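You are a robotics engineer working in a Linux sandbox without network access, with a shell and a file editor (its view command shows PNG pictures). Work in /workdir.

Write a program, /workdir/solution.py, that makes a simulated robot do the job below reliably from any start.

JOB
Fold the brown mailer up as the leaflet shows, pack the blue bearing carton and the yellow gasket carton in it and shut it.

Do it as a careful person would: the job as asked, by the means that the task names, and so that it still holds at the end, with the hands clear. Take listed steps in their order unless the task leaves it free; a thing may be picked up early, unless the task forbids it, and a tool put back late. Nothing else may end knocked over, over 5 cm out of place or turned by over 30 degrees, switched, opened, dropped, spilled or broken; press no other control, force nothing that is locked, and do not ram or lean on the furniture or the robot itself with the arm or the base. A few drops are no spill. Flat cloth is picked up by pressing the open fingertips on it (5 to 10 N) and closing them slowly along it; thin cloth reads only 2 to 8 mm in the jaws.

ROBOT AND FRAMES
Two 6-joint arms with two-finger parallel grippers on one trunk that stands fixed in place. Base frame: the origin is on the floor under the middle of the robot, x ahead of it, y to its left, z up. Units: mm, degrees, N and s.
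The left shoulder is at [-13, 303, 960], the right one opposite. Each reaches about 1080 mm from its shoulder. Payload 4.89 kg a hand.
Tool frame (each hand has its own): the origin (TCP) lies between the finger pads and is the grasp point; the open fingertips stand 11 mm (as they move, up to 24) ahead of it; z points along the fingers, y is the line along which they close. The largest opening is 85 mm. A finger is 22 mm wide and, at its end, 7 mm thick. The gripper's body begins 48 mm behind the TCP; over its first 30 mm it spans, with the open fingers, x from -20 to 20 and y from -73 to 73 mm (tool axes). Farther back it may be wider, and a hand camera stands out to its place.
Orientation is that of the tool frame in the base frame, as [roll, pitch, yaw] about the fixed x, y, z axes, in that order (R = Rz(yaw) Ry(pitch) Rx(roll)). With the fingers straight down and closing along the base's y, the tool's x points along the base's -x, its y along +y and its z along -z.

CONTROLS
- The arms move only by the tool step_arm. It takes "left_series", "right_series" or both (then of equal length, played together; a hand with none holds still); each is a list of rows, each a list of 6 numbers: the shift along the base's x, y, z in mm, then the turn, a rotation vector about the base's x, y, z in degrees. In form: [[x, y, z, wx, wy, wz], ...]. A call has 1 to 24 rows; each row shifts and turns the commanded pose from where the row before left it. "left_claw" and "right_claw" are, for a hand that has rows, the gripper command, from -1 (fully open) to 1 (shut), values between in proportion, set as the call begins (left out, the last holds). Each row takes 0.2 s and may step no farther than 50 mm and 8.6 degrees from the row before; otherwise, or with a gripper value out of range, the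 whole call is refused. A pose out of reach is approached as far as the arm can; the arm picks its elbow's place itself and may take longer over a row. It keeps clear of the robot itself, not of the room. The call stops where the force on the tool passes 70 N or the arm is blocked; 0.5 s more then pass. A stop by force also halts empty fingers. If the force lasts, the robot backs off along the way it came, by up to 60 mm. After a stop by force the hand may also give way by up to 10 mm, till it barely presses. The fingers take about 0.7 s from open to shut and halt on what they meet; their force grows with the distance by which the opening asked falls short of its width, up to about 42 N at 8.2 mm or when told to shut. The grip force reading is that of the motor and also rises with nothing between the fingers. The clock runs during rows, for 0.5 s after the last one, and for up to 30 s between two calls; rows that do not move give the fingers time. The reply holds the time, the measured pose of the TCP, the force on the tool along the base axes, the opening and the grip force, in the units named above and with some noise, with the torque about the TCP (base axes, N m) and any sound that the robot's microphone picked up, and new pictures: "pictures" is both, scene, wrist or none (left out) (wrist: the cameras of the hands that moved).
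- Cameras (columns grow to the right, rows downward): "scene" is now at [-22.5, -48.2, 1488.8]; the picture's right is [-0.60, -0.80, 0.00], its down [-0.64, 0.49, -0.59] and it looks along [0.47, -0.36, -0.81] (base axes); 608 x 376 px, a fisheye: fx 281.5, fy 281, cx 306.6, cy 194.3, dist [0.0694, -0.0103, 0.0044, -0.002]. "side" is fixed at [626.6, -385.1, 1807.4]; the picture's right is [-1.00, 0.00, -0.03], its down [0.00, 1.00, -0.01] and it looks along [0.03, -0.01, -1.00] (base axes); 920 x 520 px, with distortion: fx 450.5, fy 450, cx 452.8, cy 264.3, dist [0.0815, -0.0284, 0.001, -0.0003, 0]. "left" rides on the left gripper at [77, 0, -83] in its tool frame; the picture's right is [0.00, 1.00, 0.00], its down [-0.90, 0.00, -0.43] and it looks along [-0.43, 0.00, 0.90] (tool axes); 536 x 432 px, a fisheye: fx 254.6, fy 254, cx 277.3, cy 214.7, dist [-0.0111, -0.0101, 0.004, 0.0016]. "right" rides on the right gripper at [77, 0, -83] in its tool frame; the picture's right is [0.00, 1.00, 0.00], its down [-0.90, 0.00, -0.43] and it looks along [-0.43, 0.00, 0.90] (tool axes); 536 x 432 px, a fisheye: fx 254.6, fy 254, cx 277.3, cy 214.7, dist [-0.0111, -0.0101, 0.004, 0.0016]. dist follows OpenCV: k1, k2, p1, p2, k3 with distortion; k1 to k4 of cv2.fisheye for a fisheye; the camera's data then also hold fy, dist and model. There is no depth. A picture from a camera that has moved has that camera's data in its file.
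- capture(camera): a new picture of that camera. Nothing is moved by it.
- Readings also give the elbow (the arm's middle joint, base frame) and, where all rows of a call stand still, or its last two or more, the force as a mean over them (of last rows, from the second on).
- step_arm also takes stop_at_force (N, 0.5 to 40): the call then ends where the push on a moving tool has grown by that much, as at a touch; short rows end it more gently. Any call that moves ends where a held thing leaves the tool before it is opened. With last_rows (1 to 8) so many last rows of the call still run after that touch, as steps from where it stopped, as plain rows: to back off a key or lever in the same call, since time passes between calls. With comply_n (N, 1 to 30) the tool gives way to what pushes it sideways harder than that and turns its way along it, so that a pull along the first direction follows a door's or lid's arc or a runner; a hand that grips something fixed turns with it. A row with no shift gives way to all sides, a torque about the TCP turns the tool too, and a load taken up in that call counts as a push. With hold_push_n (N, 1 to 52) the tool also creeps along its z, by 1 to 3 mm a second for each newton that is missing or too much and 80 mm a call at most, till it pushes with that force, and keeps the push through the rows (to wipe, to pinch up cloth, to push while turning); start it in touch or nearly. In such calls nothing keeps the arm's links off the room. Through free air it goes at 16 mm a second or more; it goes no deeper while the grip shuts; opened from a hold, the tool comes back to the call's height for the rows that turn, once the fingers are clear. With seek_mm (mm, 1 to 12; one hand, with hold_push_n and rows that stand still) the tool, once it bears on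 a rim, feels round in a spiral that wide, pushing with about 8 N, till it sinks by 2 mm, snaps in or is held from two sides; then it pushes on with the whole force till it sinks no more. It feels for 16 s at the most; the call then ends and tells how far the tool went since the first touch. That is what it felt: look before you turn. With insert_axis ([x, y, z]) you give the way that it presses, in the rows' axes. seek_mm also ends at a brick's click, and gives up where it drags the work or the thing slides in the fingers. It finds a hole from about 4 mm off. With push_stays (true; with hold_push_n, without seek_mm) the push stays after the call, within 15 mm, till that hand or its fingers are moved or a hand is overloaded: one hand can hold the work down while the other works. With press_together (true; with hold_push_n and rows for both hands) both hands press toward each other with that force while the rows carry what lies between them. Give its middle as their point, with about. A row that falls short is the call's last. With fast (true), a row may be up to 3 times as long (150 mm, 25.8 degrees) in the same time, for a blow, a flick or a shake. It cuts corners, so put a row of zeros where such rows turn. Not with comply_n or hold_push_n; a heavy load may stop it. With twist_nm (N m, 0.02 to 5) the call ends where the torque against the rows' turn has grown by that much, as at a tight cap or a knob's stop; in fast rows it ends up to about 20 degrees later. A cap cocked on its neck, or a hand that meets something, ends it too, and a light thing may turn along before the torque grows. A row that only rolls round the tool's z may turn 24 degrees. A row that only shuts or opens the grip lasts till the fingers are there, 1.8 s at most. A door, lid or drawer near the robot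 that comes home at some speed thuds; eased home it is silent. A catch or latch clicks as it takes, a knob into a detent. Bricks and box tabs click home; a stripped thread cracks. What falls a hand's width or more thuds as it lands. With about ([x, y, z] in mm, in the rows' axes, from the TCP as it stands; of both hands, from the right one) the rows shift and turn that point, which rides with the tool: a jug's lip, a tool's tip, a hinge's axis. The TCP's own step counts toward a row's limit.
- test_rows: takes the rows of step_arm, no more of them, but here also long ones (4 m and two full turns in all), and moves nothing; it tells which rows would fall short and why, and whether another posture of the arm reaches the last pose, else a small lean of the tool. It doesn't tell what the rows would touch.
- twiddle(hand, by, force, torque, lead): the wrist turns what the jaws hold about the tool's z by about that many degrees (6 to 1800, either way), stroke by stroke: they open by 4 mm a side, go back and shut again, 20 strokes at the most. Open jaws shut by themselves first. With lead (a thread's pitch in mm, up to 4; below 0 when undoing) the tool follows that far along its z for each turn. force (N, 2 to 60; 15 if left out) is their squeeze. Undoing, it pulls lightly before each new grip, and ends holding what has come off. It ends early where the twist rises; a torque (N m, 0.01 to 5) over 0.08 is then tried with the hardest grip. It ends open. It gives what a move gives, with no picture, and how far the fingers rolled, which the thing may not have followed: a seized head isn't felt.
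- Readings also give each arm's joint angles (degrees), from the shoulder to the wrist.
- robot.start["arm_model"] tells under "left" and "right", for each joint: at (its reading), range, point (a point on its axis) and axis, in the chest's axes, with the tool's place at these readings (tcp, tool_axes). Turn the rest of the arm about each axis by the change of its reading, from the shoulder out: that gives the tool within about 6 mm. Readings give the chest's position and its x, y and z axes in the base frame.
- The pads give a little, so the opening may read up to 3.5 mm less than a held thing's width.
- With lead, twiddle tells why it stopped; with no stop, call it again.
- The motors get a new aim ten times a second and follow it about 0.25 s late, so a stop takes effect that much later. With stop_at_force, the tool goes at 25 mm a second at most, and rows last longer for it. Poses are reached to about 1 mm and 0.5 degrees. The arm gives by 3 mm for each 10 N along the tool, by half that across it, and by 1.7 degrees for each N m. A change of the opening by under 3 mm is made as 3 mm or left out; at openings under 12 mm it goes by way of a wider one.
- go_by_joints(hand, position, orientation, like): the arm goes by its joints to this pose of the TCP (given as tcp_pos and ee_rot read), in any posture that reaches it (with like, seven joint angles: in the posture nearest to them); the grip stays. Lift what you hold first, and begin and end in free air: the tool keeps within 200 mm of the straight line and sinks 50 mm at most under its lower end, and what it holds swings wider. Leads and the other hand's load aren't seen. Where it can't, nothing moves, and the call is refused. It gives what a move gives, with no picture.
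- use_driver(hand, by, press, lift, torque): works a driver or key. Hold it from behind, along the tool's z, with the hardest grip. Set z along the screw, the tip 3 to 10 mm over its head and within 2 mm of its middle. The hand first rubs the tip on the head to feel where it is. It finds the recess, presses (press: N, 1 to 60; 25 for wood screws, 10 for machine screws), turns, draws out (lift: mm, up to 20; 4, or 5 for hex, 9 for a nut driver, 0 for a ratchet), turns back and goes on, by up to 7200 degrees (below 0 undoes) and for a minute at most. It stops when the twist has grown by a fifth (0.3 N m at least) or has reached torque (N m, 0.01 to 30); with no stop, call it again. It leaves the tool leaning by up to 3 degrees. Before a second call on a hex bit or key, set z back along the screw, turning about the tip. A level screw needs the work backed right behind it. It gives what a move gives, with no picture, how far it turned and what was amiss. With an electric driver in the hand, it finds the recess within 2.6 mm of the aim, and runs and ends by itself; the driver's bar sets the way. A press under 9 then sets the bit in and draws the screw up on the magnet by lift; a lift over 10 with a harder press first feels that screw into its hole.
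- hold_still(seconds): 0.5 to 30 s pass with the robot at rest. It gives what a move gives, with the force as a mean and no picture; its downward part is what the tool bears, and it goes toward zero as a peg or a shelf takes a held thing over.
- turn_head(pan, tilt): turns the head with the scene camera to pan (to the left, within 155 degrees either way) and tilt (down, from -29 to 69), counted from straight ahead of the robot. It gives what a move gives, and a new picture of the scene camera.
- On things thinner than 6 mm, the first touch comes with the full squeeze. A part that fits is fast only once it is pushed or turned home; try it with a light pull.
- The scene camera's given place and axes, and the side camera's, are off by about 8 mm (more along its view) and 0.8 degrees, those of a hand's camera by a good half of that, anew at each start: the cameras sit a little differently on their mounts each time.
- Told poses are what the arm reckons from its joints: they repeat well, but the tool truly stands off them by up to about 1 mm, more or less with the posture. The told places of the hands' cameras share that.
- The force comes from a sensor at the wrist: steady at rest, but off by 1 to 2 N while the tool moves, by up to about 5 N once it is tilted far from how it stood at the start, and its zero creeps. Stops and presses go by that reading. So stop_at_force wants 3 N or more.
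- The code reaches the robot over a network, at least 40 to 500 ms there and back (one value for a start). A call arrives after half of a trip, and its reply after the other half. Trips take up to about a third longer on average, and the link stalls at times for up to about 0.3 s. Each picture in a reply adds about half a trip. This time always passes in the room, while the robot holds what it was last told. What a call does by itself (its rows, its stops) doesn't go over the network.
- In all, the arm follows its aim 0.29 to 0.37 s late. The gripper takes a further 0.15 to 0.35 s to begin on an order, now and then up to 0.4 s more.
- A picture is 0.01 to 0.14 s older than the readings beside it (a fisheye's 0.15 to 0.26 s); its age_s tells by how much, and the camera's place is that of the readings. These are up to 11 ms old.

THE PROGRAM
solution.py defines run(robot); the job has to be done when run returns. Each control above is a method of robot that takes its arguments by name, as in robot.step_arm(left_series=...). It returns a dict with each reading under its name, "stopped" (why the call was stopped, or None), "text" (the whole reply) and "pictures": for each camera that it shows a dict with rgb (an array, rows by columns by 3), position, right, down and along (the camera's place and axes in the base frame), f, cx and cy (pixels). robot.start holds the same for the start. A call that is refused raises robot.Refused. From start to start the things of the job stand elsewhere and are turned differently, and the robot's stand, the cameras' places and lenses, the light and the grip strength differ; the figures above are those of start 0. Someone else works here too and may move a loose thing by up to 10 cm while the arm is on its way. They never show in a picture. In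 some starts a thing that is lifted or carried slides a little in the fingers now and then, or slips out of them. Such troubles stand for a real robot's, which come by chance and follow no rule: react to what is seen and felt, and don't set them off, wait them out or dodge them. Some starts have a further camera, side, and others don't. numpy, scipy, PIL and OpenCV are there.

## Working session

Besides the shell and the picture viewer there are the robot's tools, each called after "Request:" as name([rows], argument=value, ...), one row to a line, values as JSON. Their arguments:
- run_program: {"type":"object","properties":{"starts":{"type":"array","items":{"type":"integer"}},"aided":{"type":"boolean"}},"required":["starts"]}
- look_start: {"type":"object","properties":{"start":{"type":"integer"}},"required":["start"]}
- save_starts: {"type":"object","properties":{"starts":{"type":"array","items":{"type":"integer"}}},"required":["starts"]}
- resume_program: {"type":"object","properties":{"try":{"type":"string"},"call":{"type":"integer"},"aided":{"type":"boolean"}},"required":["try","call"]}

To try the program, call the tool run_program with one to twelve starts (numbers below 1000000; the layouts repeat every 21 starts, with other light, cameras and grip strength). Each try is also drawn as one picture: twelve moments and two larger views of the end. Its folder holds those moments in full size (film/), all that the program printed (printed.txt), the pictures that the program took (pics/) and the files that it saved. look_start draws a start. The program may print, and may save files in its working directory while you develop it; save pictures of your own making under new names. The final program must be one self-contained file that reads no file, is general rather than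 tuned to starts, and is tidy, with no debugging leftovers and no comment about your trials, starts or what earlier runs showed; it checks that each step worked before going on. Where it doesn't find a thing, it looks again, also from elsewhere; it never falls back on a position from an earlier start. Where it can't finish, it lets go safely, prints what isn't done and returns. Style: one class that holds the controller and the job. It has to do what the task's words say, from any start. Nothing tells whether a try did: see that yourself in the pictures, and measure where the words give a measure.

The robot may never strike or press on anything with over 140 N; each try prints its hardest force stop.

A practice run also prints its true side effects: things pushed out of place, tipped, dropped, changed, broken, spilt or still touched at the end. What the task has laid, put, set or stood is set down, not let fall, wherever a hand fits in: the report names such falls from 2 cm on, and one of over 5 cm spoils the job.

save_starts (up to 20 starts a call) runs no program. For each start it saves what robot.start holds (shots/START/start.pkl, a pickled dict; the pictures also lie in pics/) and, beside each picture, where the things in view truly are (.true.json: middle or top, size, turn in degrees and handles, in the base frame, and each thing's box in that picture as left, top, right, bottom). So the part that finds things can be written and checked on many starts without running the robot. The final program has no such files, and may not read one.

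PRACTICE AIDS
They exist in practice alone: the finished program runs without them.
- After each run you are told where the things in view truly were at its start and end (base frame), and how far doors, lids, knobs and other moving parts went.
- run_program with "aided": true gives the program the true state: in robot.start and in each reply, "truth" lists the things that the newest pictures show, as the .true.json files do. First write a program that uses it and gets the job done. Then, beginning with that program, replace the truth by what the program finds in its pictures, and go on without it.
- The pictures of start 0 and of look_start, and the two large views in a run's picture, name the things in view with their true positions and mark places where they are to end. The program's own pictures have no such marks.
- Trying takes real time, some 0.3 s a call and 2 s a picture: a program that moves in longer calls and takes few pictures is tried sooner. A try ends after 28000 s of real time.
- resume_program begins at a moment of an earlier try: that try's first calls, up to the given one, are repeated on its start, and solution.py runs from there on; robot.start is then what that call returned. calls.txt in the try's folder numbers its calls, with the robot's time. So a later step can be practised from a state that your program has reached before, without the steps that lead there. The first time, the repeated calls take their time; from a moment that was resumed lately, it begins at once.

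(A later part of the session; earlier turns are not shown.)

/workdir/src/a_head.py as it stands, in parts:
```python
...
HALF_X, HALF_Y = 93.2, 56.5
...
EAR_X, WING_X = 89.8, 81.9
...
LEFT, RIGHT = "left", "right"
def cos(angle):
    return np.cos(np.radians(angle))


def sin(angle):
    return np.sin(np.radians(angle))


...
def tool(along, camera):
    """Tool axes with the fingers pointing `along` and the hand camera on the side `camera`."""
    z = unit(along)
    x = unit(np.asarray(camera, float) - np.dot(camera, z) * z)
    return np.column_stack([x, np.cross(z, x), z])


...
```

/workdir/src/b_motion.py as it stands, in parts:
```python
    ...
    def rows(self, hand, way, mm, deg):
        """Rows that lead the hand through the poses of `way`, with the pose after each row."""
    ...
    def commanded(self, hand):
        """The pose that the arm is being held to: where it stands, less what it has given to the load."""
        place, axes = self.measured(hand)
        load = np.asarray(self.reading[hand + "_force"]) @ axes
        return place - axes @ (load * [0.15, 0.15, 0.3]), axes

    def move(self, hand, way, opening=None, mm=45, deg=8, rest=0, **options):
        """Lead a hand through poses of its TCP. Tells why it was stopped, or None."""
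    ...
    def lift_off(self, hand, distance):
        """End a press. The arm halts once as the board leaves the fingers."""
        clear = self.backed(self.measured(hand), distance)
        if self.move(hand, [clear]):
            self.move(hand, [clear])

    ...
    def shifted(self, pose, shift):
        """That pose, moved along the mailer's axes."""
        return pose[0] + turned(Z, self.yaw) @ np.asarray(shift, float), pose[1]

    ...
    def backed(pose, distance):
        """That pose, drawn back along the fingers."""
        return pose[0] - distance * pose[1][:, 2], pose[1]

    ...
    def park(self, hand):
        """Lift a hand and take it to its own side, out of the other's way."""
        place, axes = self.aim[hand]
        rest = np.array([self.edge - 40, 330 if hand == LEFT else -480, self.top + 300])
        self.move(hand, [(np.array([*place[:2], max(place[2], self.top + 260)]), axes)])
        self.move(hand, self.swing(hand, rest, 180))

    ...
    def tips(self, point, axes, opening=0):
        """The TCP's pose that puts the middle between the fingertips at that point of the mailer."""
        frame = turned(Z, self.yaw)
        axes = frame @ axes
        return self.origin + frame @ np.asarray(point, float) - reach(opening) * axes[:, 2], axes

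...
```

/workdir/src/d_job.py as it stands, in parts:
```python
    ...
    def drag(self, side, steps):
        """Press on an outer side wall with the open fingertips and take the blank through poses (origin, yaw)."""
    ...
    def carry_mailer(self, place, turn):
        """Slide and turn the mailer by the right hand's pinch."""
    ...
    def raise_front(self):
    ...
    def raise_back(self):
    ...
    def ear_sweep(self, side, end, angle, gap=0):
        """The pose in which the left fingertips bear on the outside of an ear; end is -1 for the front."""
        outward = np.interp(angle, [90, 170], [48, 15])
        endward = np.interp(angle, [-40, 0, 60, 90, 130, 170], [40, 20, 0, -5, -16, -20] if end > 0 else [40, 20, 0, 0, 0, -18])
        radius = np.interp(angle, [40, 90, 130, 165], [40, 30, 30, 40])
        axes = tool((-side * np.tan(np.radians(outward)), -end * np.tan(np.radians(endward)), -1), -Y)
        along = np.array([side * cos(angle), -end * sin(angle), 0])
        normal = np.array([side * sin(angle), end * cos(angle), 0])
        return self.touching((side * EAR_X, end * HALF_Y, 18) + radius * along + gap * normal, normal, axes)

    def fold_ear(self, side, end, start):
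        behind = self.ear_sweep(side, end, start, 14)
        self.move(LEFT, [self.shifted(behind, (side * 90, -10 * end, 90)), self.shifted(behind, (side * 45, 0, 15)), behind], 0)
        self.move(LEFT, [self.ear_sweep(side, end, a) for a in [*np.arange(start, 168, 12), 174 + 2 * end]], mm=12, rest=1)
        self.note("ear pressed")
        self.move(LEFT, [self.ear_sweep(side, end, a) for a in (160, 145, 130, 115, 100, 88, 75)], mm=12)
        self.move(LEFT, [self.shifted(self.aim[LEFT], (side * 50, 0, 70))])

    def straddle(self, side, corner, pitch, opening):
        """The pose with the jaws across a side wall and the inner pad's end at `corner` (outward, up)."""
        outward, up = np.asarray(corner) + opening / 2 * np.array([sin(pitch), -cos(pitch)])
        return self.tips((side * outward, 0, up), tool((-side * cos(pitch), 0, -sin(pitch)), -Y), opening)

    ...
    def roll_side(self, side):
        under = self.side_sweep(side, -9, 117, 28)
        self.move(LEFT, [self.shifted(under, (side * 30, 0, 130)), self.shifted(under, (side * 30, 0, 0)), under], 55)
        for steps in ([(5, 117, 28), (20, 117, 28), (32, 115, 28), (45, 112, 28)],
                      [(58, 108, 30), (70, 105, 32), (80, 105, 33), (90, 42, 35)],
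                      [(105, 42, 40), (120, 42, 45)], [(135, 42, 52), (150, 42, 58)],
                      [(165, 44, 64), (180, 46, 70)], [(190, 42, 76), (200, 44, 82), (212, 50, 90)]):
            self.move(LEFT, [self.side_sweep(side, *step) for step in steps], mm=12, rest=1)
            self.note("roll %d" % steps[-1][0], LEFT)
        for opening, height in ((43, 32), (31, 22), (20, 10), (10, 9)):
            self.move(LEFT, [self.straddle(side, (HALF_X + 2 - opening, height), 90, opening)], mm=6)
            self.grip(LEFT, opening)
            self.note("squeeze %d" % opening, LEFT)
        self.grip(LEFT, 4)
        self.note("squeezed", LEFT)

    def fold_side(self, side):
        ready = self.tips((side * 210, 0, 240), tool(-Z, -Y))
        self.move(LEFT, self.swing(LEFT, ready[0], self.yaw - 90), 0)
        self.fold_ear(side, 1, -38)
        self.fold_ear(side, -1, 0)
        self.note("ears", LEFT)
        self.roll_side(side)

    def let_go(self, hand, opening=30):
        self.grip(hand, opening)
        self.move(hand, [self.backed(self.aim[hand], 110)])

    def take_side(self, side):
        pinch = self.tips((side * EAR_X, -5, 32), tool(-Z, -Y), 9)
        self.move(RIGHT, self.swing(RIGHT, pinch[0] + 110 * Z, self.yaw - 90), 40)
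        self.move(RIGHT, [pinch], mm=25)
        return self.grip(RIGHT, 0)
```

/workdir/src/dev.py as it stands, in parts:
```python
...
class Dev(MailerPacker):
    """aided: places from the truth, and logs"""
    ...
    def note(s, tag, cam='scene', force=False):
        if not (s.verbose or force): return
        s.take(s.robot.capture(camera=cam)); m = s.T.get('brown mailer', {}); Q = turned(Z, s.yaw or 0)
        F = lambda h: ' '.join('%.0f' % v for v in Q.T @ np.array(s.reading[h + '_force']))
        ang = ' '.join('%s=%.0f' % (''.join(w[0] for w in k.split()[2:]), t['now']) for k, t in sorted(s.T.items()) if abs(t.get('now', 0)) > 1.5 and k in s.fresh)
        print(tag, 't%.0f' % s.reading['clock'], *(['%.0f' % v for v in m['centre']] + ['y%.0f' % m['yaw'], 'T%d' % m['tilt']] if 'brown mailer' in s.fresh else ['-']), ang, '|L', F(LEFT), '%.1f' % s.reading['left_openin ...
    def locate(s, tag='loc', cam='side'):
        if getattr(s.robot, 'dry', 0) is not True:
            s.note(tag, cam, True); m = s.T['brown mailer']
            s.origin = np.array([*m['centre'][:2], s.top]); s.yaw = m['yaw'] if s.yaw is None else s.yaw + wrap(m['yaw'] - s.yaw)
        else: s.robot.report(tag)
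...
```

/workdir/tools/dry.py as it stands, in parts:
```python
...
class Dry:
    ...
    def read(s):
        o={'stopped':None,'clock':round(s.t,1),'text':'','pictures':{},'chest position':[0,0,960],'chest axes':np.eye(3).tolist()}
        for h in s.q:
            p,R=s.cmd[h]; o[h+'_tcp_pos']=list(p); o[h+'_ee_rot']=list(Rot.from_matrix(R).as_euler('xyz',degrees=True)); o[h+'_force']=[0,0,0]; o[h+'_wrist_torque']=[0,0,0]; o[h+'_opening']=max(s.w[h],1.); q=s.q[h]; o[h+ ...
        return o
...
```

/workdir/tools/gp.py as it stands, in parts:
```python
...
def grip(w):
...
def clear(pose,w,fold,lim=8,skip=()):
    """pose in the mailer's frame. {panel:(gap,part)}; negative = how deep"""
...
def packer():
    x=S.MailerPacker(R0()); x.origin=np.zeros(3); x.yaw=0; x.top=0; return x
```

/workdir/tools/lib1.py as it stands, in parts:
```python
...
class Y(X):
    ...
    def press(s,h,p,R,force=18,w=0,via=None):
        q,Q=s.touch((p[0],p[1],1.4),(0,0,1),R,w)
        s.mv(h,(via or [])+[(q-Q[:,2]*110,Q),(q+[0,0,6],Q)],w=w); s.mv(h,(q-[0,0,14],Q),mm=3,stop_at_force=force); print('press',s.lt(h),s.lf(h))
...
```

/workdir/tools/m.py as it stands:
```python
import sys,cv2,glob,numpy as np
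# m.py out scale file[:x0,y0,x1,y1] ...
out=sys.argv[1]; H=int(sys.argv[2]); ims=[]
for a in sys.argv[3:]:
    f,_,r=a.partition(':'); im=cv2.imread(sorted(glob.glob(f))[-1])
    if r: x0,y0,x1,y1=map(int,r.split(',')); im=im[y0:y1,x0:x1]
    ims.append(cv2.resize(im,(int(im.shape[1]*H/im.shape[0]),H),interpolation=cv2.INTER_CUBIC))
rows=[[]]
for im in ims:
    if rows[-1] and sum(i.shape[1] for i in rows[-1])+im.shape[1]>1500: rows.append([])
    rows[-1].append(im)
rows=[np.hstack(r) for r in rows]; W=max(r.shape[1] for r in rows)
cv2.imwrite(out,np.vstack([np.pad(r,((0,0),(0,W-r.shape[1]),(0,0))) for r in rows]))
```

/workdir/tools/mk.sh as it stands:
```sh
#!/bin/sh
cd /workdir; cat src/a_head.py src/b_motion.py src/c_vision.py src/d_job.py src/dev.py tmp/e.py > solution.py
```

```bash
cd /workdir; cat > tmp/e_full.py <<'E'
def run(robot):
    import os
    dry=getattr(robot,'dry',0) is True; x=Dev(robot, robot.edge if dry else 635); x.LOW=34
    x.work_y=int(os.environ.get('WY',-120)); YW=int(os.environ.get('YW',150)); DX=int(os.environ.get('DX',80))
    if dry: x.origin=np.array([x.edge+75,-120,740.]); x.yaw=-90; x.verbose=False
    x.locate('s'); x.park(LEFT); x.DRAG=20; x.DMM=12
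    x.drag(-1,[(np.array([x.edge+68,-125,740.]),-90)]); x.locate('drag')
    x.raise_front(); x.locate('front')
    x.raise_back(); x.locate('back')
    x.carry_mailer((x.edge+DX,x.work_y),YW-x.yaw); x.locate('turned')
    x.fold_side(1); x.locate('right side')
    x.let_go(RIGHT); x.let_go(LEFT); x.park(LEFT); x.locate('free')
    if dry:
        x.take_side(1); x.carry_mailer((x.edge+DX,x.work_y),180); x.locate('turned')
        x.fold_side(-1); x.locate('left side')
E
cp tmp/e_full.py tmp/e.py; tools/mk.sh; V=1 python3 tools/dry.py 635 | grep -A5 "^right side"
python3 - <<'E'
s=open('src/d_job.py').read()
s=s.replace("[40, 20, 0, -5, -16, -20] if end > 0 else [40, 20, 0, 0, 0, -18]","[20, 10, 0, -5, -16, -20] if end > 0 else [20, 10, 0, 0, 0, -18]")
s=s.replace("""        self.move(LEFT, [self.shifted(behind, (side * 90, -10 * end, 90)), self.shifted(behind, (side * 45, 0, 15)), behind], 0)
""","""        self.move(LEFT, [self.shifted(behind, (side * 65, -25 * end, 70)), self.shifted(behind, (side * 30, 8 * end, 30)), behind], 0)
""").replace("behind = self.ear_sweep(side, end, start, 14)","behind = self.shifted(self.ear_sweep(side, end, start), (0, 16 * end, 0))")
open('src/d_job.py','w').write(s)
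E
tools/mk.sh; for yw in 150 138; do YW=$yw V=1 python3 tools/dry.py 585 635 690 | grep -A3 -E "^(right|left) side" | grep -vE "^(free|--|==)"; done
cat > tmp/c.py <<'E'
import sys; sys.path.insert(0,'tools')
from gp import *
x=packer(); f={'front':90,'back':86,'lid':-4,'left back ear':-35,'right back ear':-35}
x.aim['left']=x.tips((210,0,240),S.tool(-S.Z,-S.Y))
for end,st in((1,-38),(-1,0)):
    behind=x.shifted(x.ear_sweep(1,end,st),(0,16*end,0))
    for p in x.rows('left',[x.shifted(behind,(65,-25*end,70)),x.shifted(behind,(30,8*end,30)),behind],15,8)[1]:
        c=clear(p,0,f,15)
        if c: print(p[0].round(),c)
    f['right back ear']=93;x.aim['left']=x.shifted(x.ear_sweep(1,end,75),(50,0,70))
for a in (-38,-25,-10,0,20,40): f['right back ear']=a; print(a,clear(x.ear_sweep(1,1,a),0,f,15))
E
python3 tmp/c.py
```

```text
right side     t 144 l err  0.0 jump  13 table   50 gap   31 body   34 sing  45 margins [116  42  31  18  35  72]
free           t 156 r err  0.0 jump   8 table   94 gap   49 body  363 sing  76 margins [160  50  25 140  93  31]
free           t 156 l err  0.0 jump   6 table   75 gap   84 body  351 sing  90 margins [140  62  58 149  80  85]
turned         t 173 r err  0.0 jump   9 table   98 gap  275 body  340 sing  73 margins [150  53  33 139  75  35]
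left side      t 224 l err  0.0 jump  13 table   26 gap   25 body   34 sing  44 margins [122  42  31  17  54  72]
right side     t 144 l err  0.0 jump  13 table   57 gap   32 body  -13 sing  60 margins [117  41  26  12  50  76]
       ('roll_side:359', 'left') [299. -13.  12. 162.] (np.int64(3), np.int64(6))
       ('roll_side:364', 'left') [309.  12.  19. 140.] (np.int64(6), np.int64(6))
left side      t 223 l err  0.0 jump  16 table   41 gap   26 body  -13 sing  63 margins [121  41  26  12  59  72]
       ('roll_side:359', 'left') [237. -13.  12. 171.] (np.int64(4), np.int64(2))
       ('roll_side:364', 'left') [303.  12.  19. 152.] (np.int64(4), np.int64(4))
right side     t 144 l err  0.0 jump  13 table   57 gap   31 body   34 sing  63 margins [121  42  31  18  53  75]
turned         t 172 r err  0.0 jump   9 table   98 gap  275 body  340 sing  73 margins [150  53  33 139  75  35]
left side      t 223 l err  0.0 jump  15 table   41 gap   25 body   34 sing  62 margins [125  42  31  17  60  75]
drag           t  11 l err  0.0 jump   0 table  344 gap  347 body  465 sing  90 margins [166  98  74 169  80 171]
drag           t  11 r err  0.0 jump   6 table   61 gap  243 body  359 sing  90 margins [148  53  55 155  80 107]
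right side     t 144 l err  0.0 jump  14 table   57 gap   29 body   87 sing  65 margins [125  43  36  24  55  74]
turned         t 172 r err 15.1 jump  18 table   98 gap  275 body  331 sing  73 margins [152  38   2 132  75  37]
left side      t 223 l err  0.0 jump  14 table   41 gap   24 body   87 sing  62 margins [129  43  36  24  60  78]
       ('roll_side:364', 'left') [ 24. 360.  56. 100.] (np.int64(2), np.int64(2))
right side     t 144 l err  0.0 jump  15 table   34 gap   55 body   29 sing  61 margins [123  39  22   9  63  61]
turned         t 173 r err  0.0 jump   9 table   98 gap  272 body  300 sing  72 margins [148  66  55 135  74  21]
left side      t 223 l err  0.0 jump  14 table   34 gap   35 body   32 sing  52 margins [130  39  22   9  63  86]
drag           t  11 l err  0.0 jump   0 table  344 gap  350 body  441 sing  90 margins [165 101  65 168  80 170]
drag           t  11 r err  0.0 jump   5 table   61 gap  243 body  374 sing  90 margins [147  59  63 149  80 108]
right side     t 144 l err  0.0 jump  15 table   34 gap   54 body   74 sing  60 margins [127  42  28  17  66  60]
turned         t 173 r err  0.0 jump   9 table   98 gap  272 body  340 sing  72 margins [150  58  43 139  74  23]
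left side      t 223 l err  0.0 jump  13 table   34 gap   35 body   80 sing  52 margins [134  42  28  17  63  89]
drag           t  11 l err  0.0 jump   0 table  344 gap  347 body  465 sing  90 margins [166  98  74 169  80 171]
drag           t  11 r err  0.0 jump   6 table   61 gap  243 body  359 sing  90 margins [148  53  55 155  80 107]
right side     t 144 l err  0.0 jump  15 table   34 gap   53 body  124 sing  59 margins [131  44  35  26  66  59]
       ('let_go:383', 'right') [127. 321.  -5. 196.] (np.int64(2), np.int64(3))
left side      t 223 l err  0.0 jump  13 table   34 gap   35 body  133 sing  52 margins [137  44  35  26  64  91]
[151. 120.  57.] {'right back ear': (13, 'pad')}
[141. 117.  47.] {'right back ear': (11, 'pad')}
[131. 114.  37.] {'right back ear': (12, 'pad')}
[146. -88.  33.] {'floor': (11, 'pad')}
-38 {'right back ear': (-6, 'pad')}
-25 {'right back ear': (-4, 'pad')}
-10 {'right back ear': (-2, 'pad'), 'right wing': (11, 'coupler')}
0 {'right outer': (10, 'pad'), 'right back ear': (-2, 'pad'), 'right wing': (15, 'coupler'), 'floor': (11, 'pad')}
20 {'right outer': (4, 'pad'), 'right back ear': (-1, 'pad'), 'floor': (6, 'pad')}
40 {'right outer': (4, 'pad'), 'right back ear': (-1, 'pad'), 'right wing': (14, 'coupler'), 'floor': (7, 'pad')}
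```

```bash
cd /workdir; cat > tmp/e.py <<'E'
def run(robot):
    x=Dev(robot,635); x.locate('s')
    x.carry_mailer((x.edge+80,x.work_y),140-x.yaw); x.locate('turned')
    x.fold_side(1)
    x.grip(LEFT,13); x.note('13',LEFT); x.grip(LEFT,55); x.note('55',LEFT)
E
tools/mk.sh
```

```text
(no output)
```

Request:
resume_program(try="runs/032_start4", call=105, aided=true)

```text
start 4: the program ran to its end; ended at 270 s after 46 calls; force stops 0; side effects: spares box front is still touched; spares box right inner is still touched; picture: runs/035_start4/film.png
truly, at the start (base frame, mm): brown mailer middle [789.0, -264.0, 741.0], turned -86.0 degrees; blue bearing carton middle [809.0, 65.0, 749.0], turned 123.0 degrees; brown mailer inside top [793.0, -263.0, 743.0], turned -86.0 degrees; yellow gasket carton middle [760.0, -614.0, 750.0], turned 70.0 degrees; brown mailer left inner wall middle [777.0, -70.0, 741.0], turned to 0.0 degrees (shut 90.0, open 0.0); brown mailer left front ear middle [695.0, -154.0, 741.0], turned to -0.0 degrees (shut 90.0, open 0.0); brown mailer left wall top middle [779.0, -104.0, 741.0], turned to 0.0 degrees (shut 90.0, open 0.0); brown mailer left outer wall middle [781.0, -139.0, 741.0], turned to -0.0 degrees (shut 90.0, open 0.0); brown mailer right front ear middle [710.0, -384.0, 741.0], turned to -0.0 degrees (shut 90.0, open 0.0); brown mailer front wall middle [701.0, -269.0, 741.0], turned to 0.0 degrees (shut 90.0, open 0.0); brown mailer left back ear middle [868.0, -143.0, 741.0], turned to 0.0 degrees (shut 90.0, open 0.0); brown mailer right inner wall middle [801.0, -457.0, 741.0], turned to 0.0 degrees (shut 90.0, open 0.0); brown mailer right wall top middle [799.0, -423.0, 741.0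], turned to 0.0 degrees (shut 90.0, open 0.0); brown mailer right outer wall middle [797.0, -388.0, 741.0], turned to -0.0 degrees (shut 90.0, open 0.0)
truly, at the end (base frame, mm): brown mailer middle [713.0, -119.0, 742.0], turned 140.0 degrees; blue bearing carton middle [800.0, 235.0, 749.0], turned 90.0 degrees; brown mailer inside top [711.0, -122.0, 743.0], turned 140.0 degrees; yellow gasket carton middle [760.0, -614.0, 750.0], turned 70.0 degrees; brown mailer right inner wall middle [647.0, -63.0, 776.0], turned to 109.3 degrees (shut 90.0, open 0.0); brown mailer right outer wall middle [642.0, -59.0, 773.0], turned to 89.9 degrees (shut 90.0, open 0.0); brown mailer right front ear middle [665.0, -37.0, 772.0], turned to 89.5 degrees (shut 90.0, open 0.0); brown mailer right wall top middle [644.0, -61.0, 806.0], turned to 69.3 degrees (shut 90.0, open 0.0); brown mailer right back ear middle [622.0, -87.0, 774.0], turned to 89.6 degrees (shut 90.0, open 0.0); brown mailer front wall middle [750.0, -76.0, 773.0], turned to 89.7 degrees (shut 90.0, open 0.0); brown mailer left front ear middle [838.0, -150.0, 772.0], turned to 0.1 degrees (shut 90.0, open 0.0); brown mailer back wall middle [674.0, -165.0, 773.0], turned to 83.6 degrees (shut 90.0, open 0.0); brown mailer left outer wall middle [809.0, -200.0, 742.0], turned to 0.3 degrees (shut 90.0, open 0.0); brown mailer right lid wing middle [584.0, -109.0, 858.0], turned to 0.1 degrees (shut 90.0, open 0.0); brown mailer left wall top middle [835.0, -222.0, 742.0], turned to 0.2 degrees (shut 90.0, open 0.0); brown mailer lid middle [664.0, -177.0, 858.0], turned to -6.2 degrees (shut 90.0, open 0.0)
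truly, parts that move: brown mailer left inner wall turns from 90 (shut) to 0 (open) degrees: 0 at the start, 0 to 0 on the way, 0 at the end; brown mailer left front ear turns from 90 (shut) to 0 (open) degrees: -0 at the start, -0 to 0.1 on the way, 0.1 at the end; brown mailer left wall top turns from 90 (shut) to 0 (open) degrees: 0 at the start, 0 to 0.2 on the way, 0.2 at the end; brown mailer left outer wall turns from 90 (shut) to 0 (open) degrees: -0 at the start, -0 to 0.3 on the way, 0.3 at the end; brown mailer right front ear turns from 90 (shut) to 0 (open) degrees: -0 at the start, -0 to 172 on the way, 89.5 at the end; brown mailer front wall turns from 90 (shut) to 0 (open) degrees: 0 at the start, 0 to 90.3 on the way, 89.7 at the end; brown mailer left back ear turns from 90 (shut) to 0 (open) degrees: 0 at the start, -34.8 to 0 on the way, -34.8 at the end; brown mailer right inner wall turns from 90 (shut) to 0 (open) degrees: 0 at the start, 0 to 110 on the way, 109.3 at the end
s t193 716 -122 742 y150 T0 bw=86 fw=90 lbe=-35 l=-6 |L 0 1 -1 0.0 |R -1 1 4 3.3
turned t195 715 -120 741 y140 T0 bw=85 fw=90 lbe=-35 l=-6 |L 1 -1 -1 0.0 |R -0 -2 3 2.6
ear pressed t209 715 -120 741 y140 T0 bw=80 fw=90 l=-6 rbe=172 |L 1 -1 -1 0.0 |R -0 -1 4 2.6
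ear pressed t220 715 -119 742 y140 T0 bw=81 fw=90 lbe=-35 rbe=92 rfe=172 |L 1 2 -0 0.0 |R -0 -2 3 3.3
ears t225 715 -120 742 y140 T0 bw=81 fw=90 lbe=-35 rbe=92 rfe=92 |L 0 1 -3 0.0 |R 0 -0 3 3.3
roll 45 t232 715 -120 742 y140 T0 bw=81 fw=90 lbe=-35 rbe=92 rfe=92 riw=8 row=39 rwt=8 |L 2 2 -3 54.5 |R 0 -1 4 3.3
roll 90 t235 715 -120 742 y140 T0 bw=81 fw=90 lbe=-35 rbe=92 rfe=92 riw=5 row=86 rwt=6 |L 1 1 -3 54.8 |R -0 -1 3 3.3
roll 120 t237 715 -121 742 y140 T0 bw=81 fw=90 l=-6 rbe=92 rfe=92 riw=12 row=90 rwt=17 |L 3 1 -1 54.8 |R -1 -1 3 2.6
roll 150 t239 715 -121 742 y140 T0 bw=81 fw=90 l=-6 rbe=92 rfe=92 riw=12 row=90 rwt=49 |L 3 0 0 55.1 |R -2 -1 2 2.6
roll 180 t241 715 -121 741 y140 T0 bw=81 fw=90 l=-6 rbe=94 rfe=92 riw=22 row=90 rwt=71 |L 2 0 2 54.8 |R -1 -1 3 2.6
roll 212 t244 715 -120 741 y140 T0 bw=82 fw=90 l=-6 rbe=94 rfe=92 riw=45 row=90 rwt=77 |L 1 -1 1 54.8 |R -1 -1 3 2.6
squeeze 43 t248 715 -120 741 y140 T0 bw=83 fw=90 l=-6 rbe=92 rfe=92 riw=53 row=89 rwt=82 |L 1 0 0 43.9 |R -1 -1 3 2.6
squeeze 31 t252 715 -120 741 y140 T0 bw=83 fw=90 l=-6 rbe=90 rfe=92 riw=68 row=89 rwt=84 |L 1 -1 0 32.0 |R 0 -1 3 3.3
squeeze 20 t256 714 -119 742 y140 T0 bw=84 fw=90 l=-6 rbe=89 rfe=90 riw=82 row=89 rwt=84 |L -0 -1 -0 22.8 |R 2 -1 3 3.3
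  STOP left stopped in row 1 (left hand): the held thing left the tool; the comman
squeeze 10 t261 715 -120 742 y140 T0 bw=84 fw=90 l=-6 rbe=90 rfe=90 riw=106 row=90 rwt=70 |L 5 0 2 13.5 |R -3 -2 1 2.6
squeezed t264 715 -120 742 y140 T0 bw=84 fw=90 l=-6 rbe=90 rfe=90 riw=110 row=90 rwt=70 |L 7 1 3 9.2 |R -4 -2 1 2.6
13 t267 715 -120 742 y140 T0 bw=84 fw=90 l=-6 rbe=90 rfe=90 riw=109 row=90 rwt=69 |L 3 1 0 12.9 |R -3 -3 2 2.6
55 t270 713 -119 742 y140 T0 bw=84 fw=90 l=-6 rbe=90 rfe=90 riw=109 row=90 rwt=69 |L 0 -0 -0 54.8 |R -0 -1 0 3.3
```

```bash
cd /workdir
P=runs/035_start4; tail -14 $P/calls.txt | tr '\n' ';'; python3 tools/m.py tmp/m.png 560 $(ls $P/pics/*left.png | tail -2)
```

```text
138 251.8 s step_arm;139 252.2 s capture;140 253.9 s step_arm;141 256.3 s step_arm;142 256.6 s capture;143 258.5 s step_arm;144 260.9 s step_arm;145 261.2 s capture;146 263.8 s step_arm;147 264.1 s capture;148 266.6 s step_arm;149 266.9 s capture;150 269.7 s step_arm;151 270.0 s capture;
```

View /workdir/tmp/m.png

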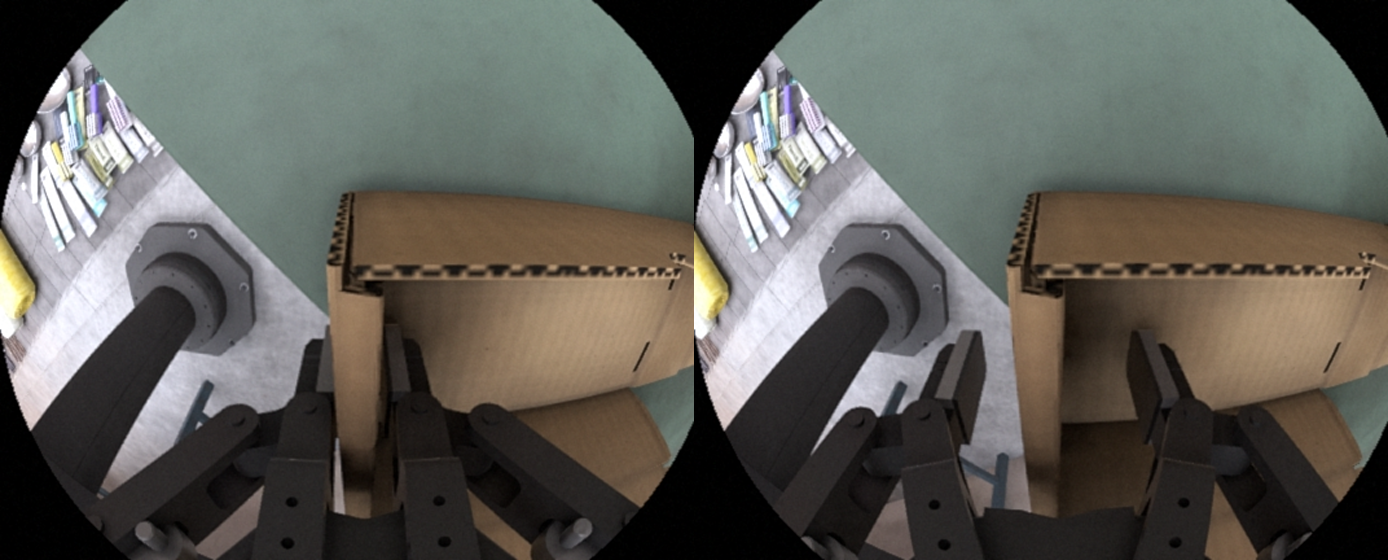

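```bash
cd /workdir; cat > tmp/e.py <<'E'
def run(robot):
    x=Dev(robot,635); x.locate('s')
    x.move(LEFT,[x.backed(x.aim[LEFT],85)]); x.grip(LEFT,0)
    p=x.tips((88,-22,68),tool(-Z,-Y)); x.move(LEFT,[x.backed(p,5)])
    for f in (6,12,20,30,42):
        x.move(LEFT,[],rest=8,hold_push_n=f); x.note('f%d z%.1f'%(f,x.reading['left_tcp_pos'][2]-23.5-740),LEFT)
        if f==42: print(x.reading['text'][-500:])
    x.aim[LEFT]=x.commanded(LEFT); x.lift_off(LEFT,60); x.note('off',LEFT)
    x.let_go(RIGHT); x.park(LEFT); x.locate('free'); robot.hold_still(seconds=10); x.locate('later')
E
tools/mk.sh
```

```text
(no output)
```

Request:
resume_program(try="runs/035_start4", call=151, aided=true)

```text
start 4: the program ran to its end; ended at 316 s after 23 calls; force stops 0; side effects: none; picture: runs/036_start4/film.png
truly, at the start (base frame, mm): brown mailer middle [789.0, -264.0, 741.0], turned -86.0 degrees; blue bearing carton middle [809.0, 65.0, 749.0], turned 123.0 degrees; brown mailer inside top [793.0, -263.0, 743.0], turned -86.0 degrees; yellow gasket carton middle [760.0, -614.0, 750.0], turned 70.0 degrees; brown mailer left inner wall middle [777.0, -70.0, 741.0], turned to 0.0 degrees (shut 90.0, open 0.0); brown mailer left front ear middle [695.0, -154.0, 741.0], turned to -0.0 degrees (shut 90.0, open 0.0); brown mailer left wall top middle [779.0, -104.0, 741.0], turned to 0.0 degrees (shut 90.0, open 0.0); brown mailer left outer wall middle [781.0, -139.0, 741.0], turned to -0.0 degrees (shut 90.0, open 0.0); brown mailer right front ear middle [710.0, -384.0, 741.0], turned to -0.0 degrees (shut 90.0, open 0.0); brown mailer front wall middle [701.0, -269.0, 741.0], turned to 0.0 degrees (shut 90.0, open 0.0); brown mailer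 left back ear middle [868.0, -143.0, 741.0], turned to 0.0 degrees (shut 90.0, open 0.0); brown mailer right inner wall middle [801.0, -457.0, 741.0], turned to 0.0 degrees (shut 90.0, open 0.0); brown mailer right wall top middle [799.0, -423.0, 741.0], turned to 0.0 degrees (shut 90.0, open 0.0); brown mailer right outer wall middle [797.0, -388.0, 741.0], turned to -0.0 degrees (shut 90.0, open 0.0)
truly, at the end (base frame, mm): brown mailer middle [696.0, -138.0, 741.0], turned 139.0 degrees; blue bearing carton middle [800.0, 235.0, 749.0], turned 90.0 degrees; brown mailer inside top [693.0, -141.0, 743.0], turned 139.0 degrees; yellow gasket carton middle [760.0, -614.0, 750.0], turned 70.0 degrees; brown mailer left front ear middle [833.0, -156.0, 764.0], turned to 0.1 degrees (shut 90.0, open 0.0); brown mailer left lid wing middle [729.0, -261.0, 859.0], turned to 0.4 degrees (shut 90.0, open 0.0); brown mailer front wall middle [746.0, -80.0, 765.0], turned to 49.2 degrees (shut 90.0, open 0.0); brown mailer left outer wall middle [791.0, -220.0, 742.0], turned to 0.3 degrees (shut 90.0, open 0.0); brown mailer lid middle [649.0, -193.0, 858.0], turned to -6.1 degrees (shut 90.0, open 0.0); brown mailer left wall top middle [817.0, -243.0, 742.0], turned to 0.2 degrees (shut 90.0, open 0.0); brown mailer tuck flap middle [639.0, -205.0, 939.0], turned to -1.3 degrees (shut 90.0, open 0.0); brown mailer left back ear middle [732.0, -266.0, 770.0], turned to -34.8 degrees (shut 90.0, open 0.0); brown mailer left inner wall middle [843.0, -265.0, 742.0], turned to 0.0 degrees (shut 90.0, open 0.0); brown mailer back wall middle [658.0, -183.0, 773.0], turned to 85.4 degrees (shut 90.0, open 0.0); brown mailer right front ear middle [666.0, -37.0, 781.0],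 turned to 92.1 degrees (shut 90.0, open 0.0); brown mailer right inner wall middle [618.0, -71.0, 808.0], turned to 64.5 degrees (shut 90.0, open 0.0)
truly, parts that move: brown mailer left inner wall turns from 90 (shut) to 0 (open) degrees: 0 at the start, 0 to 0 on the way, 0 at the end; brown mailer left front ear turns from 90 (shut) to 0 (open) degrees: -0 at the start, -0 to 0.1 on the way, 0.1 at the end; brown mailer left wall top turns from 90 (shut) to 0 (open) degrees: 0 at the start, 0 to 0.2 on the way, 0.2 at the end; brown mailer left outer wall turns from 90 (shut) to 0 (open) degrees: -0 at the start, -0 to 0.3 on the way, 0.3 at the end; brown mailer right front ear turns from 90 (shut) to 0 (open) degrees: -0 at the start, -0 to 172 on the way, 92.1 at the end; brown mailer front wall turns from 90 (shut) to 0 (open) degrees: 0 at the start, 0 to 90.3 on the way, 49.2 at the end; brown mailer left back ear turns from 90 (shut) to 0 (open) degrees: 0 at the start, -34.8 to 0 on the way, -34.8 at the end; brown mailer right inner wall turns from 90 (shut) to 0 (open) degrees: 0 at the start, 0 to 110 on the way, 64.5 at the end
s t270 713 -119 742 y140 T0 bw=84 fw=90 l=-6 rbe=90 rfe=90 riw=109 row=90 rwt=69 |L -0 0 -0 54.8 |R 0 1 2 3.3
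f6 z66.9 t278 713 -119 742 y140 T0 bw=84 fw=90 l=-6 rbe=88 rfe=89 riw=67 row=51 rwt=51 |L -0 -0 7 0.0 |R -0 -2 0 3.3
f12 z66.4 t282 713 -119 742 y140 T0 bw=84 fw=90 l=-6 rbe=90 rfe=89 riw=67 row=52 rwt=51 |L -1 1 11 0.0 |R -1 -2 -0 3.3
f20 z65.5 t285 713 -119 742 y140 T0 bw=86 fw=90 l=-6 rbe=93 rfe=89 riw=69 row=53 rwt=50 |L -1 0 20 0.0 |R -1 -2 -0 3.3
f30 z65.1 t288 713 -119 742 y140 T0 bw=86 fw=90 l=-6 rbe=96 rfe=90 riw=74 row=54 rwt=46 |L 1 1 30 0.0 |R -2 -2 -1 3.3
f42 z64.7 t292 713 -119 742 y140 T0 bw=86 fw=90 l=-6 rbe=103 rfe=99 riw=77 row=55 rwt=42 |L 2 2 41 0.0 |R -3 -2 -2 3.3
111.0, 802.8]
right_ee_rot: [-179.6, 20.9, -40.1]
right_force: [3.4, 0.1, -2.1]
right_mean force: [3.45, 0.3, -2.05]
right_wrist_torque: [-0.16, 0.18, 0.02]
right_opening: 3.3
right_gripper_force: 23.5
right_joint angles: [8.3, 57.8, 0.0, 52.3, 96.1, 74.3, -133.4]
right_elbow: [414.9, -361.0, 1186.9]
left joints allow a turn about the tool's z of: [70.0, -270.0]
chest position: [-0.6, 0.0, 959.9]
chest axes: [[1.0, 0.0, 0.0009], [0.0, 1.0, 0.0], [-0.0009, 0.0, 1.0]]
head pan, tilt: [-15.2, 42.6]
  OFF l [-3.5  2.3 -9.8] 1.1 293.4 [ 0.   0.7 -0.8]
off t293 713 -119 742 y140 T0 bw=86 fw=90 l=-6 rbe=92 rfe=92 riw=65 row=51 rwt=45 |L 0 -1 -1 0.0 |R 0 -1 1 3.3
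free t304 696 -138 741 y139 T0 bw=85 fw=49 lbe=-35 l=-6 rfe=92 riw=64 |L 0 -0 -0 0.0 |R 1 -1 -0 30.0
later t304 696 -138 741 y139 T0 bw=85 fw=49 lbe=-35 l=-6 rfe=92 riw=64 |L 0 -0 -0 0.0 |R 1 -1 -0 30.0
```

```bash
cd /workdir; cat > tmp/e.py <<'E'
def run(robot):
    x=Dev(robot,635); x.locate('s')
    def pose(lean,y,z,w=10): return x.tips((89.9,y,z),tool((0,sin(lean),-cos(lean)),-Y),w)
    x.grip(LEFT,14)
    x.move(LEFT,[pose(0,0,14),pose(20,14,24),pose(42,28,34)],mm=8,deg=5); x.note('leaned',LEFT)
    x.grip(LEFT,11); x.note('11',LEFT)
    for z in range(31,9,-3):
        x.move(LEFT,[pose(42,28,z)],mm=1.5,rest=2)
        f=x.reading['left_force'][2]
        if f>3 or z<14: x.note('z%d'%z,LEFT)
        if f>32: break
    x.grip(LEFT,45); x.note('open',LEFT)
    x.move(LEFT,[x.shifted(x.aim[LEFT],(0,0,15))]); x.note('up',LEFT)
    robot.hold_still(seconds=8); x.note('later',LEFT)
E
tools/mk.sh
```

```text
(no output)
```

Request:
resume_program(try="runs/035_start4", call=147, aided=true)

```text
start 4: the program ran to its end; ended at 303 s after 24 calls; force stops 0; side effects: spares box front is still touched; picture: runs/037_start4/film.png
truly, at the start (base frame, mm): brown mailer middle [789.0, -264.0, 741.0], turned -86.0 degrees; blue bearing carton middle [809.0, 65.0, 749.0], turned 123.0 degrees; brown mailer inside top [793.0, -263.0, 743.0], turned -86.0 degrees; yellow gasket carton middle [760.0, -614.0, 750.0], turned 70.0 degrees; brown mailer left inner wall middle [777.0, -70.0, 741.0], turned to 0.0 degrees (shut 90.0, open 0.0); brown mailer left front ear middle [695.0, -154.0, 741.0], turned to -0.0 degrees (shut 90.0, open 0.0); brown mailer left wall top middle [779.0, -104.0, 741.0], turned to 0.0 degrees (shut 90.0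, open 0.0); brown mailer left outer wall middle [781.0, -139.0, 741.0], turned to -0.0 degrees (shut 90.0, open 0.0); brown mailer right front ear middle [710.0, -384.0, 741.0], turned to -0.0 degrees (shut 90.0, open 0.0); brown mailer front wall middle [701.0, -269.0, 741.0], turned to 0.0 degrees (shut 90.0, open 0.0); brown mailer left back ear middle [868.0, -143.0, 741.0], turned to 0.0 degrees (shut 90.0, open 0.0); brown mailer right inner wall middle [801.0, -457.0, 741.0], turned to 0.0 degrees (shut 90.0, open 0.0); brown mailer right wall top middle [799.0, -423.0, 741.0], turned to 0.0 degrees (shut 90.0, open 0.0); brown mailer right outer wall middle [797.0, -388.0, 741.0], turned to -0.0 degrees (shut 90.0, open 0.0)
truly, at the end (base frame, mm): brown mailer middle [714.0, -119.0, 742.0], turned 140.0 degrees; blue bearing carton middle [800.0, 235.0, 749.0], turned 90.0 degrees; brown mailer inside top [711.0, -122.0, 743.0], turned 140.0 degrees; yellow gasket carton middle [760.0, -614.0, 750.0], turned 70.0 degrees; brown mailer right inner wall middle [648.0, -63.0, 774.0], turned to 92.4 degrees (shut 90.0, open 0.0); brown mailer right outer wall middle [642.0, -58.0, 773.0], turned to 89.6 degrees (shut 90.0, open 0.0); brown mailer right back ear middle [624.0, -85.0, 773.0], turned to 89.5 degrees (shut 90.0, open 0.0); brown mailer right wall top middle [645.0, -61.0, 805.0], turned to 87.0 degrees (shut 90.0, open 0.0); brown mailer right front ear middle [665.0, -37.0, 772.0], turned to 89.5 degrees (shut 90.0, open 0.0); brown mailer front wall middle [750.0, -76.0, 773.0], turned to 90.0 degrees (shut 90.0, open 0.0); brown mailer left front ear middle [838.0, -150.0, 772.0], turned to 0.1 degrees (shut 90.0, open 0.0); brown mailer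 right lid wing middle [590.0, -101.0, 859.0], turned to 0.1 degrees (shut 90.0, open 0.0); brown mailer back wall middle [676.0, -163.0, 773.0], turned to 88.1 degrees (shut 90.0, open 0.0); brown mailer left outer wall middle [809.0, -199.0, 742.0], turned to 0.3 degrees (shut 90.0, open 0.0); brown mailer lid middle [671.0, -169.0, 859.0], turned to -6.2 degrees (shut 90.0, open 0.0); brown mailer left wall top middle [836.0, -222.0, 742.0], turned to 0.2 degrees (shut 90.0, open 0.0)
truly, parts that move: brown mailer left inner wall turns from 90 (shut) to 0 (open) degrees: 0 at the start, 0 to 0 on the way, 0 at the end; brown mailer left front ear turns from 90 (shut) to 0 (open) degrees: -0 at the start, -0 to 0.1 on the way, 0.1 at the end; brown mailer left wall top turns from 90 (shut) to 0 (open) degrees: 0 at the start, 0 to 0.2 on the way, 0.2 at the end; brown mailer left outer wall turns from 90 (shut) to 0 (open) degrees: -0 at the start, -0 to 0.3 on the way, 0.3 at the end; brown mailer right front ear turns from 90 (shut) to 0 (open) degrees: -0 at the start, -0 to 172 on the way, 89.5 at the end; brown mailer front wall turns from 90 (shut) to 0 (open) degrees: 0 at the start, 0 to 90.3 on the way, 90 at the end; brown mailer left back ear turns from 90 (shut) to 0 (open) degrees: 0 at the start, -34.8 to 0 on the way, -34.8 at the end; brown mailer right inner wall turns from 90 (shut) to 0 (open) degrees: 0 at the start, 0 to 110 on the way, 92.4 at the end
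s t264 715 -120 742 y140 T0 bw=84 fw=90 l=-6 rbe=90 rfe=90 riw=110 row=90 rwt=70 |L -6 4 3 9.2 |R 5 -1 1 2.6
leaned t270 713 -121 742 y141 T0 bw=84 fw=89 l=-6 rbe=90 rfe=90 riw=106 row=90 rwt=74 |L 2 -2 -2 14.9 |R -1 0 2 3.3
11 t273 714 -122 742 y141 T0 bw=84 fw=89 l=-6 rbe=90 rfe=90 riw=105 row=90 rwt=74 |L 4 -1 -1 11.6 |R -3 -1 2 3.3
z19 t282 714 -122 742 y141 T0 bw=84 fw=90 l=-6 rbe=90 rfe=90 riw=101 row=90 rwt=78 |L 4 -1 4 11.6 |R -3 -1 1 3.3
  KEY heard click, click
z16 t284 714 -121 742 y141 T0 bw=88 fw=90 l=-6 rbe=90 rfe=90 riw=99 row=90 rwt=80 |L 5 -2 9 11.9 |R -3 -1 0 3.3
  OFF l [ 2.2 -2.6  2.6] 0.8 286.4 [-4.8  5.4 15.7]
z13 t286 715 -122 742 y141 T0 bw=88 fw=90 l=-6 rbe=90 rfe=90 riw=99 row=90 rwt=80 |L 7 -1 16 11.9 |R -4 -2 0 3.3
  OFF l [ 2.9 -3.1  3.8] 1.1 288.6 [-7.5  6.2 20.6]
z10 t289 715 -122 742 y141 T0 bw=88 fw=90 l=-6 rbe=90 rfe=90 riw=95 row=90 rwt=85 |L 10 0 21 12.5 |R -5 -2 -0 3.3
  OFF l [ 3.3 -3.1  4. ] 1.6 291.5 [-3.8  3.9 18.4]
open t292 715 -122 742 y141 T0 bw=88 fw=90 l=-6 rbe=90 rfe=90 riw=92 row=90 rwt=88 |L 5 -1 18 45.5 |R -6 -1 -1 3.3
up t293 714 -119 742 y140 T0 bw=88 fw=90 l=-6 rbe=90 rfe=90 riw=92 row=90 rwt=87 |L 0 -1 -1 45.5 |R 0 -1 1 2.6
later t293 714 -119 742 y140 T0 bw=88 fw=90 l=-6 rbe=90 rfe=90 riw=92 row=90 rwt=87 |L 0 -1 -1 45.5 |R 0 -1 1 2.6
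```

```bash
cd /workdir
python3 - <<'E'
s=open('src/d_job.py').read()
a=s.index('        for opening, height in ((43, 32)'); b=s.index('    def fold_side')
s=s[:a]+'''        for opening, height, pitch in ((43, 32, 90), (31, 20, 94), (25, 8, 100)):
            lean = 37 * sin(pitch - 90)
            self.move(LEFT, [self.straddle(side, (HALF_X + 2 - opening + lean, height), pitch, opening)], opening, mm=4)
            self.note("squeeze %d" % opening, LEFT)
        self.move(LEFT, [self.straddle(side, (EAR_X - 5, 9), 88, 10)], 6, mm=1.5, deg=1, rest=2)
        self.note("squeezed", LEFT)
        self.seat_tabs(side)

    def seat_tabs(self, side):
        """Lean the hand over the double wall and press its top down with the palm."""
        def leaning(lean, y, height):
            return self.tips((side * EAR_X, y, height), tool((0, sin(lean), -cos(lean)), -Y), 10)

        self.grip(LEFT, 14)
        self.move(LEFT, [leaning(0, 0, 14), leaning(20, 14, 24), leaning(42, 28, 30)], mm=8, deg=5)
        self.grip(LEFT, 11)
        self.note("leaned", LEFT)
        self.move(LEFT, [leaning(42, 28, 11)], mm=2, rest=3)
        self.note("pressed", LEFT)
        self.grip(LEFT, 45)
        self.move(LEFT, [self.backed(leaning(42, 28, 25), 85)])

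'''+s[b:]
s=s.replace('''    def let_go(self, hand, opening=30):
        self.grip(hand, opening)
        self.move(hand, [self.backed(self.aim[hand], 110)])
''','''    def let_go(self, hand, opening=30, distance=55):
        self.grip(hand, opening)
        self.move(hand, [self.backed(self.aim[hand], distance)])
''').replace("pinch[0] + 110 * Z, self.yaw - 90), 40)","pinch[0] + 65 * Z, self.yaw - 90), 40)")
open('src/d_job.py','w').write(s)
s=open('tmp/e_full.py').read()
s=s.replace("'YW',150","'YW',140").replace("'DX',80","'DX',100").replace("x.let_go(RIGHT); x.let_go(LEFT); x.park(LEFT)","x.park(LEFT); x.let_go(RIGHT)")
open('tmp/e_full.py','w').write(s)
E
cp tmp/e_full.py tmp/e.py; tools/mk.sh; for wy in -120 -170; do WY=$wy V=1 python3 tools/dry.py 585 690 | sed -n '/^back/,/^==/p' | grep -vE "^(back|==)"; done
```

```text
turned         t  91 r err  0.0 jump   8 table   94 gap  335 body  332 sing  69 margins [162  59  57 120  96  41]
right side     t 151 l err  0.0 jump  15 table   20 gap   19 body   43 sing  51 margins [124  40  24  12  62  53]
       ('roll_side:368', 'left') [ 19. 366.  60.  71.] (np.int64(3), np.int64(2))
       ('roll_side:370', 'left') [ 23. 367.  61.  72.] (np.int64(3), np.int64(2))
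free           t 159 l err  0.0 jump   8 table  136 gap   90 body  401 sing  53 margins [155  67  56 146  80  53]
free           t 159 r err  0.0 jump   4 table   94 gap  338 body  388 sing  74 margins [162  59  54 160  96  40]
turned         t 176 r err  0.0 jump   9 table   98 gap  292 body  316 sing  72 margins [149  62  58 134  74  24]
left side      t 234 l err  0.0 jump  14 table   33 gap    2 body   43 sing  48 margins [124  40  24  12  38  76]
       ('roll_side:368', 'left') [ 19. 366.  60.  71.] (np.int64(3), np.int64(2))
       ('roll_side:370', 'left') [ 23. 367.  61.  72.] (np.int64(3), np.int64(2))
       ('seat_tabs:380', 'left') [  2. 254.  42.  57.] (np.int64(3), np.int64(2))
turned         t  91 r err  0.0 jump  10 table   94 gap  335 body  330 sing  69 margins [163  38  17 130  96  40]
right side     t 151 l err  0.0 jump  14 table   20 gap   16 body  140 sing  52 margins [131  44  37  27  66  51]
       ('roll_side:368', 'left') [ 16. 332.  41.  71.] (np.int64(3), np.int64(2))
       ('roll_side:370', 'left') [ 21. 335.  43.  72.] (np.int64(3), np.int64(2))
free           t 159 l err  0.0 jump  16 table  136 gap   90 body  366 sing  53 margins [157  52  23 128  80  51]
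free           t 159 r err  8.3 jump   9 table   94 gap  337 body  323 sing  74 margins [163  35   4 135  96  39]
       ('let_go:398', 'right') [337. 323.   4. 144.] (np.int64(6), np.int64(6))
turned         t 176 r err  0.0 jump  11 table   98 gap  292 body  336 sing  72 margins [152  40  14 142  74  27]
left side      t 234 l err  0.0 jump  14 table   33 gap   -1 body  144 sing  48 margins [129  44  37  27  38  83]
       ('roll_side:368', 'left') [ 17. 332.  41.  71.] (np.int64(3), np.int64(2))
       ('roll_side:370', 'left') [ 21. 335.  43.  72.] (np.int64(3), np.int64(2))
       ('seat_tabs:380', 'left') [ -1. 327.  42.  57.] (np.int64(3), np.int64(2))
       ('seat_tabs:386', 'left') [ 16. 328.  38. 118.] (np.int64(3), np.int64(0))
turned         t  92 r err  0.0 jump   8 table   94 gap  335 body  333 sing  69 margins [165  61  56 121  95  38]
right side     t 151 l err  0.0 jump  14 table   20 gap   10 body   49 sing  50 margins [120  42  30  18  59  57]
       ('roll_side:368', 'left') [ 10. 350.  56.  71.] (np.int64(3), np.int64(2))
       ('roll_side:370', 'left') [ 14. 352.  56.  72.] (np.int64(3), np.int64(2))
free           t 160 l err  0.0 jump  10 table  136 gap   90 body  397 sing  51 margins [151  64  54 147  80  57]
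free           t 160 r err  0.0 jump   4 table   94 gap  336 body  395 sing  75 margins [165  61  57 160  95  36]
turned         t 177 r err  0.0 jump   9 table   98 gap  336 body  313 sing  72 margins [153  64  55 133  74  28]
left side      t 235 l err  0.0 jump  13 table   33 gap   -7 body   49 sing  48 margins [121  42  30  18  38  73]
       ('roll_side:368', 'left') [ 13. 350.  56.  71.] (np.int64(3), np.int64(2))
       ('roll_side:370', 'left') [ 17. 352.  56.  72.] (np.int64(3), np.int64(2))
       ('seat_tabs:380', 'left') [ -7. 262.  43.  57.] (np.int64(3), np.int64(2))
turned         t  92 r err  0.0 jump   8 table   94 gap  335 body  344 sing  69 margins [166  42  26 131  95  37]
right side     t 151 l err  0.0 jump  15 table   20 gap    9 body  143 sing  51 margins [127  41  28  31  65  55]
       ('roll_side:368', 'left') [  9. 301.  28.  71.] (np.int64(3), np.int64(2))
       ('roll_side:370', 'left') [ 13. 306.  30.  72.] (np.int64(3), np.int64(2))
free           t 160 l err  0.0 jump  25 table  136 gap   90 body  341 sing  52 margins [154  45   8 123  80  55]
free           t 160 r err  0.0 jump  10 table   94 gap  335 body  333 sing  75 margins [166  38  10 137  95  36]
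turned         t 177 r err  0.0 jump  13 table   98 gap  335 body  350 sing  72 margins [155  44  23 142  74  30]
left side      t 235 l err  0.0 jump  15 table   33 gap   -8 body  149 sing  48 margins [126  41  28  31  38  80]
       ('roll_side:368', 'left') [ 12. 301.  28.  71.] (np.int64(3), np.int64(2))
       ('roll_side:370', 'left') [ 16. 306.  30.  72.] (np.int64(3), np.int64(2))
       ('seat_tabs:380', 'left') [ -8. 301.  42.  57.] (np.int64(3), np.int64(2))
       ('seat_tabs:386', 'left') [  3. 294.  38.  89.] (np.int64(3), np.int64(0))
```

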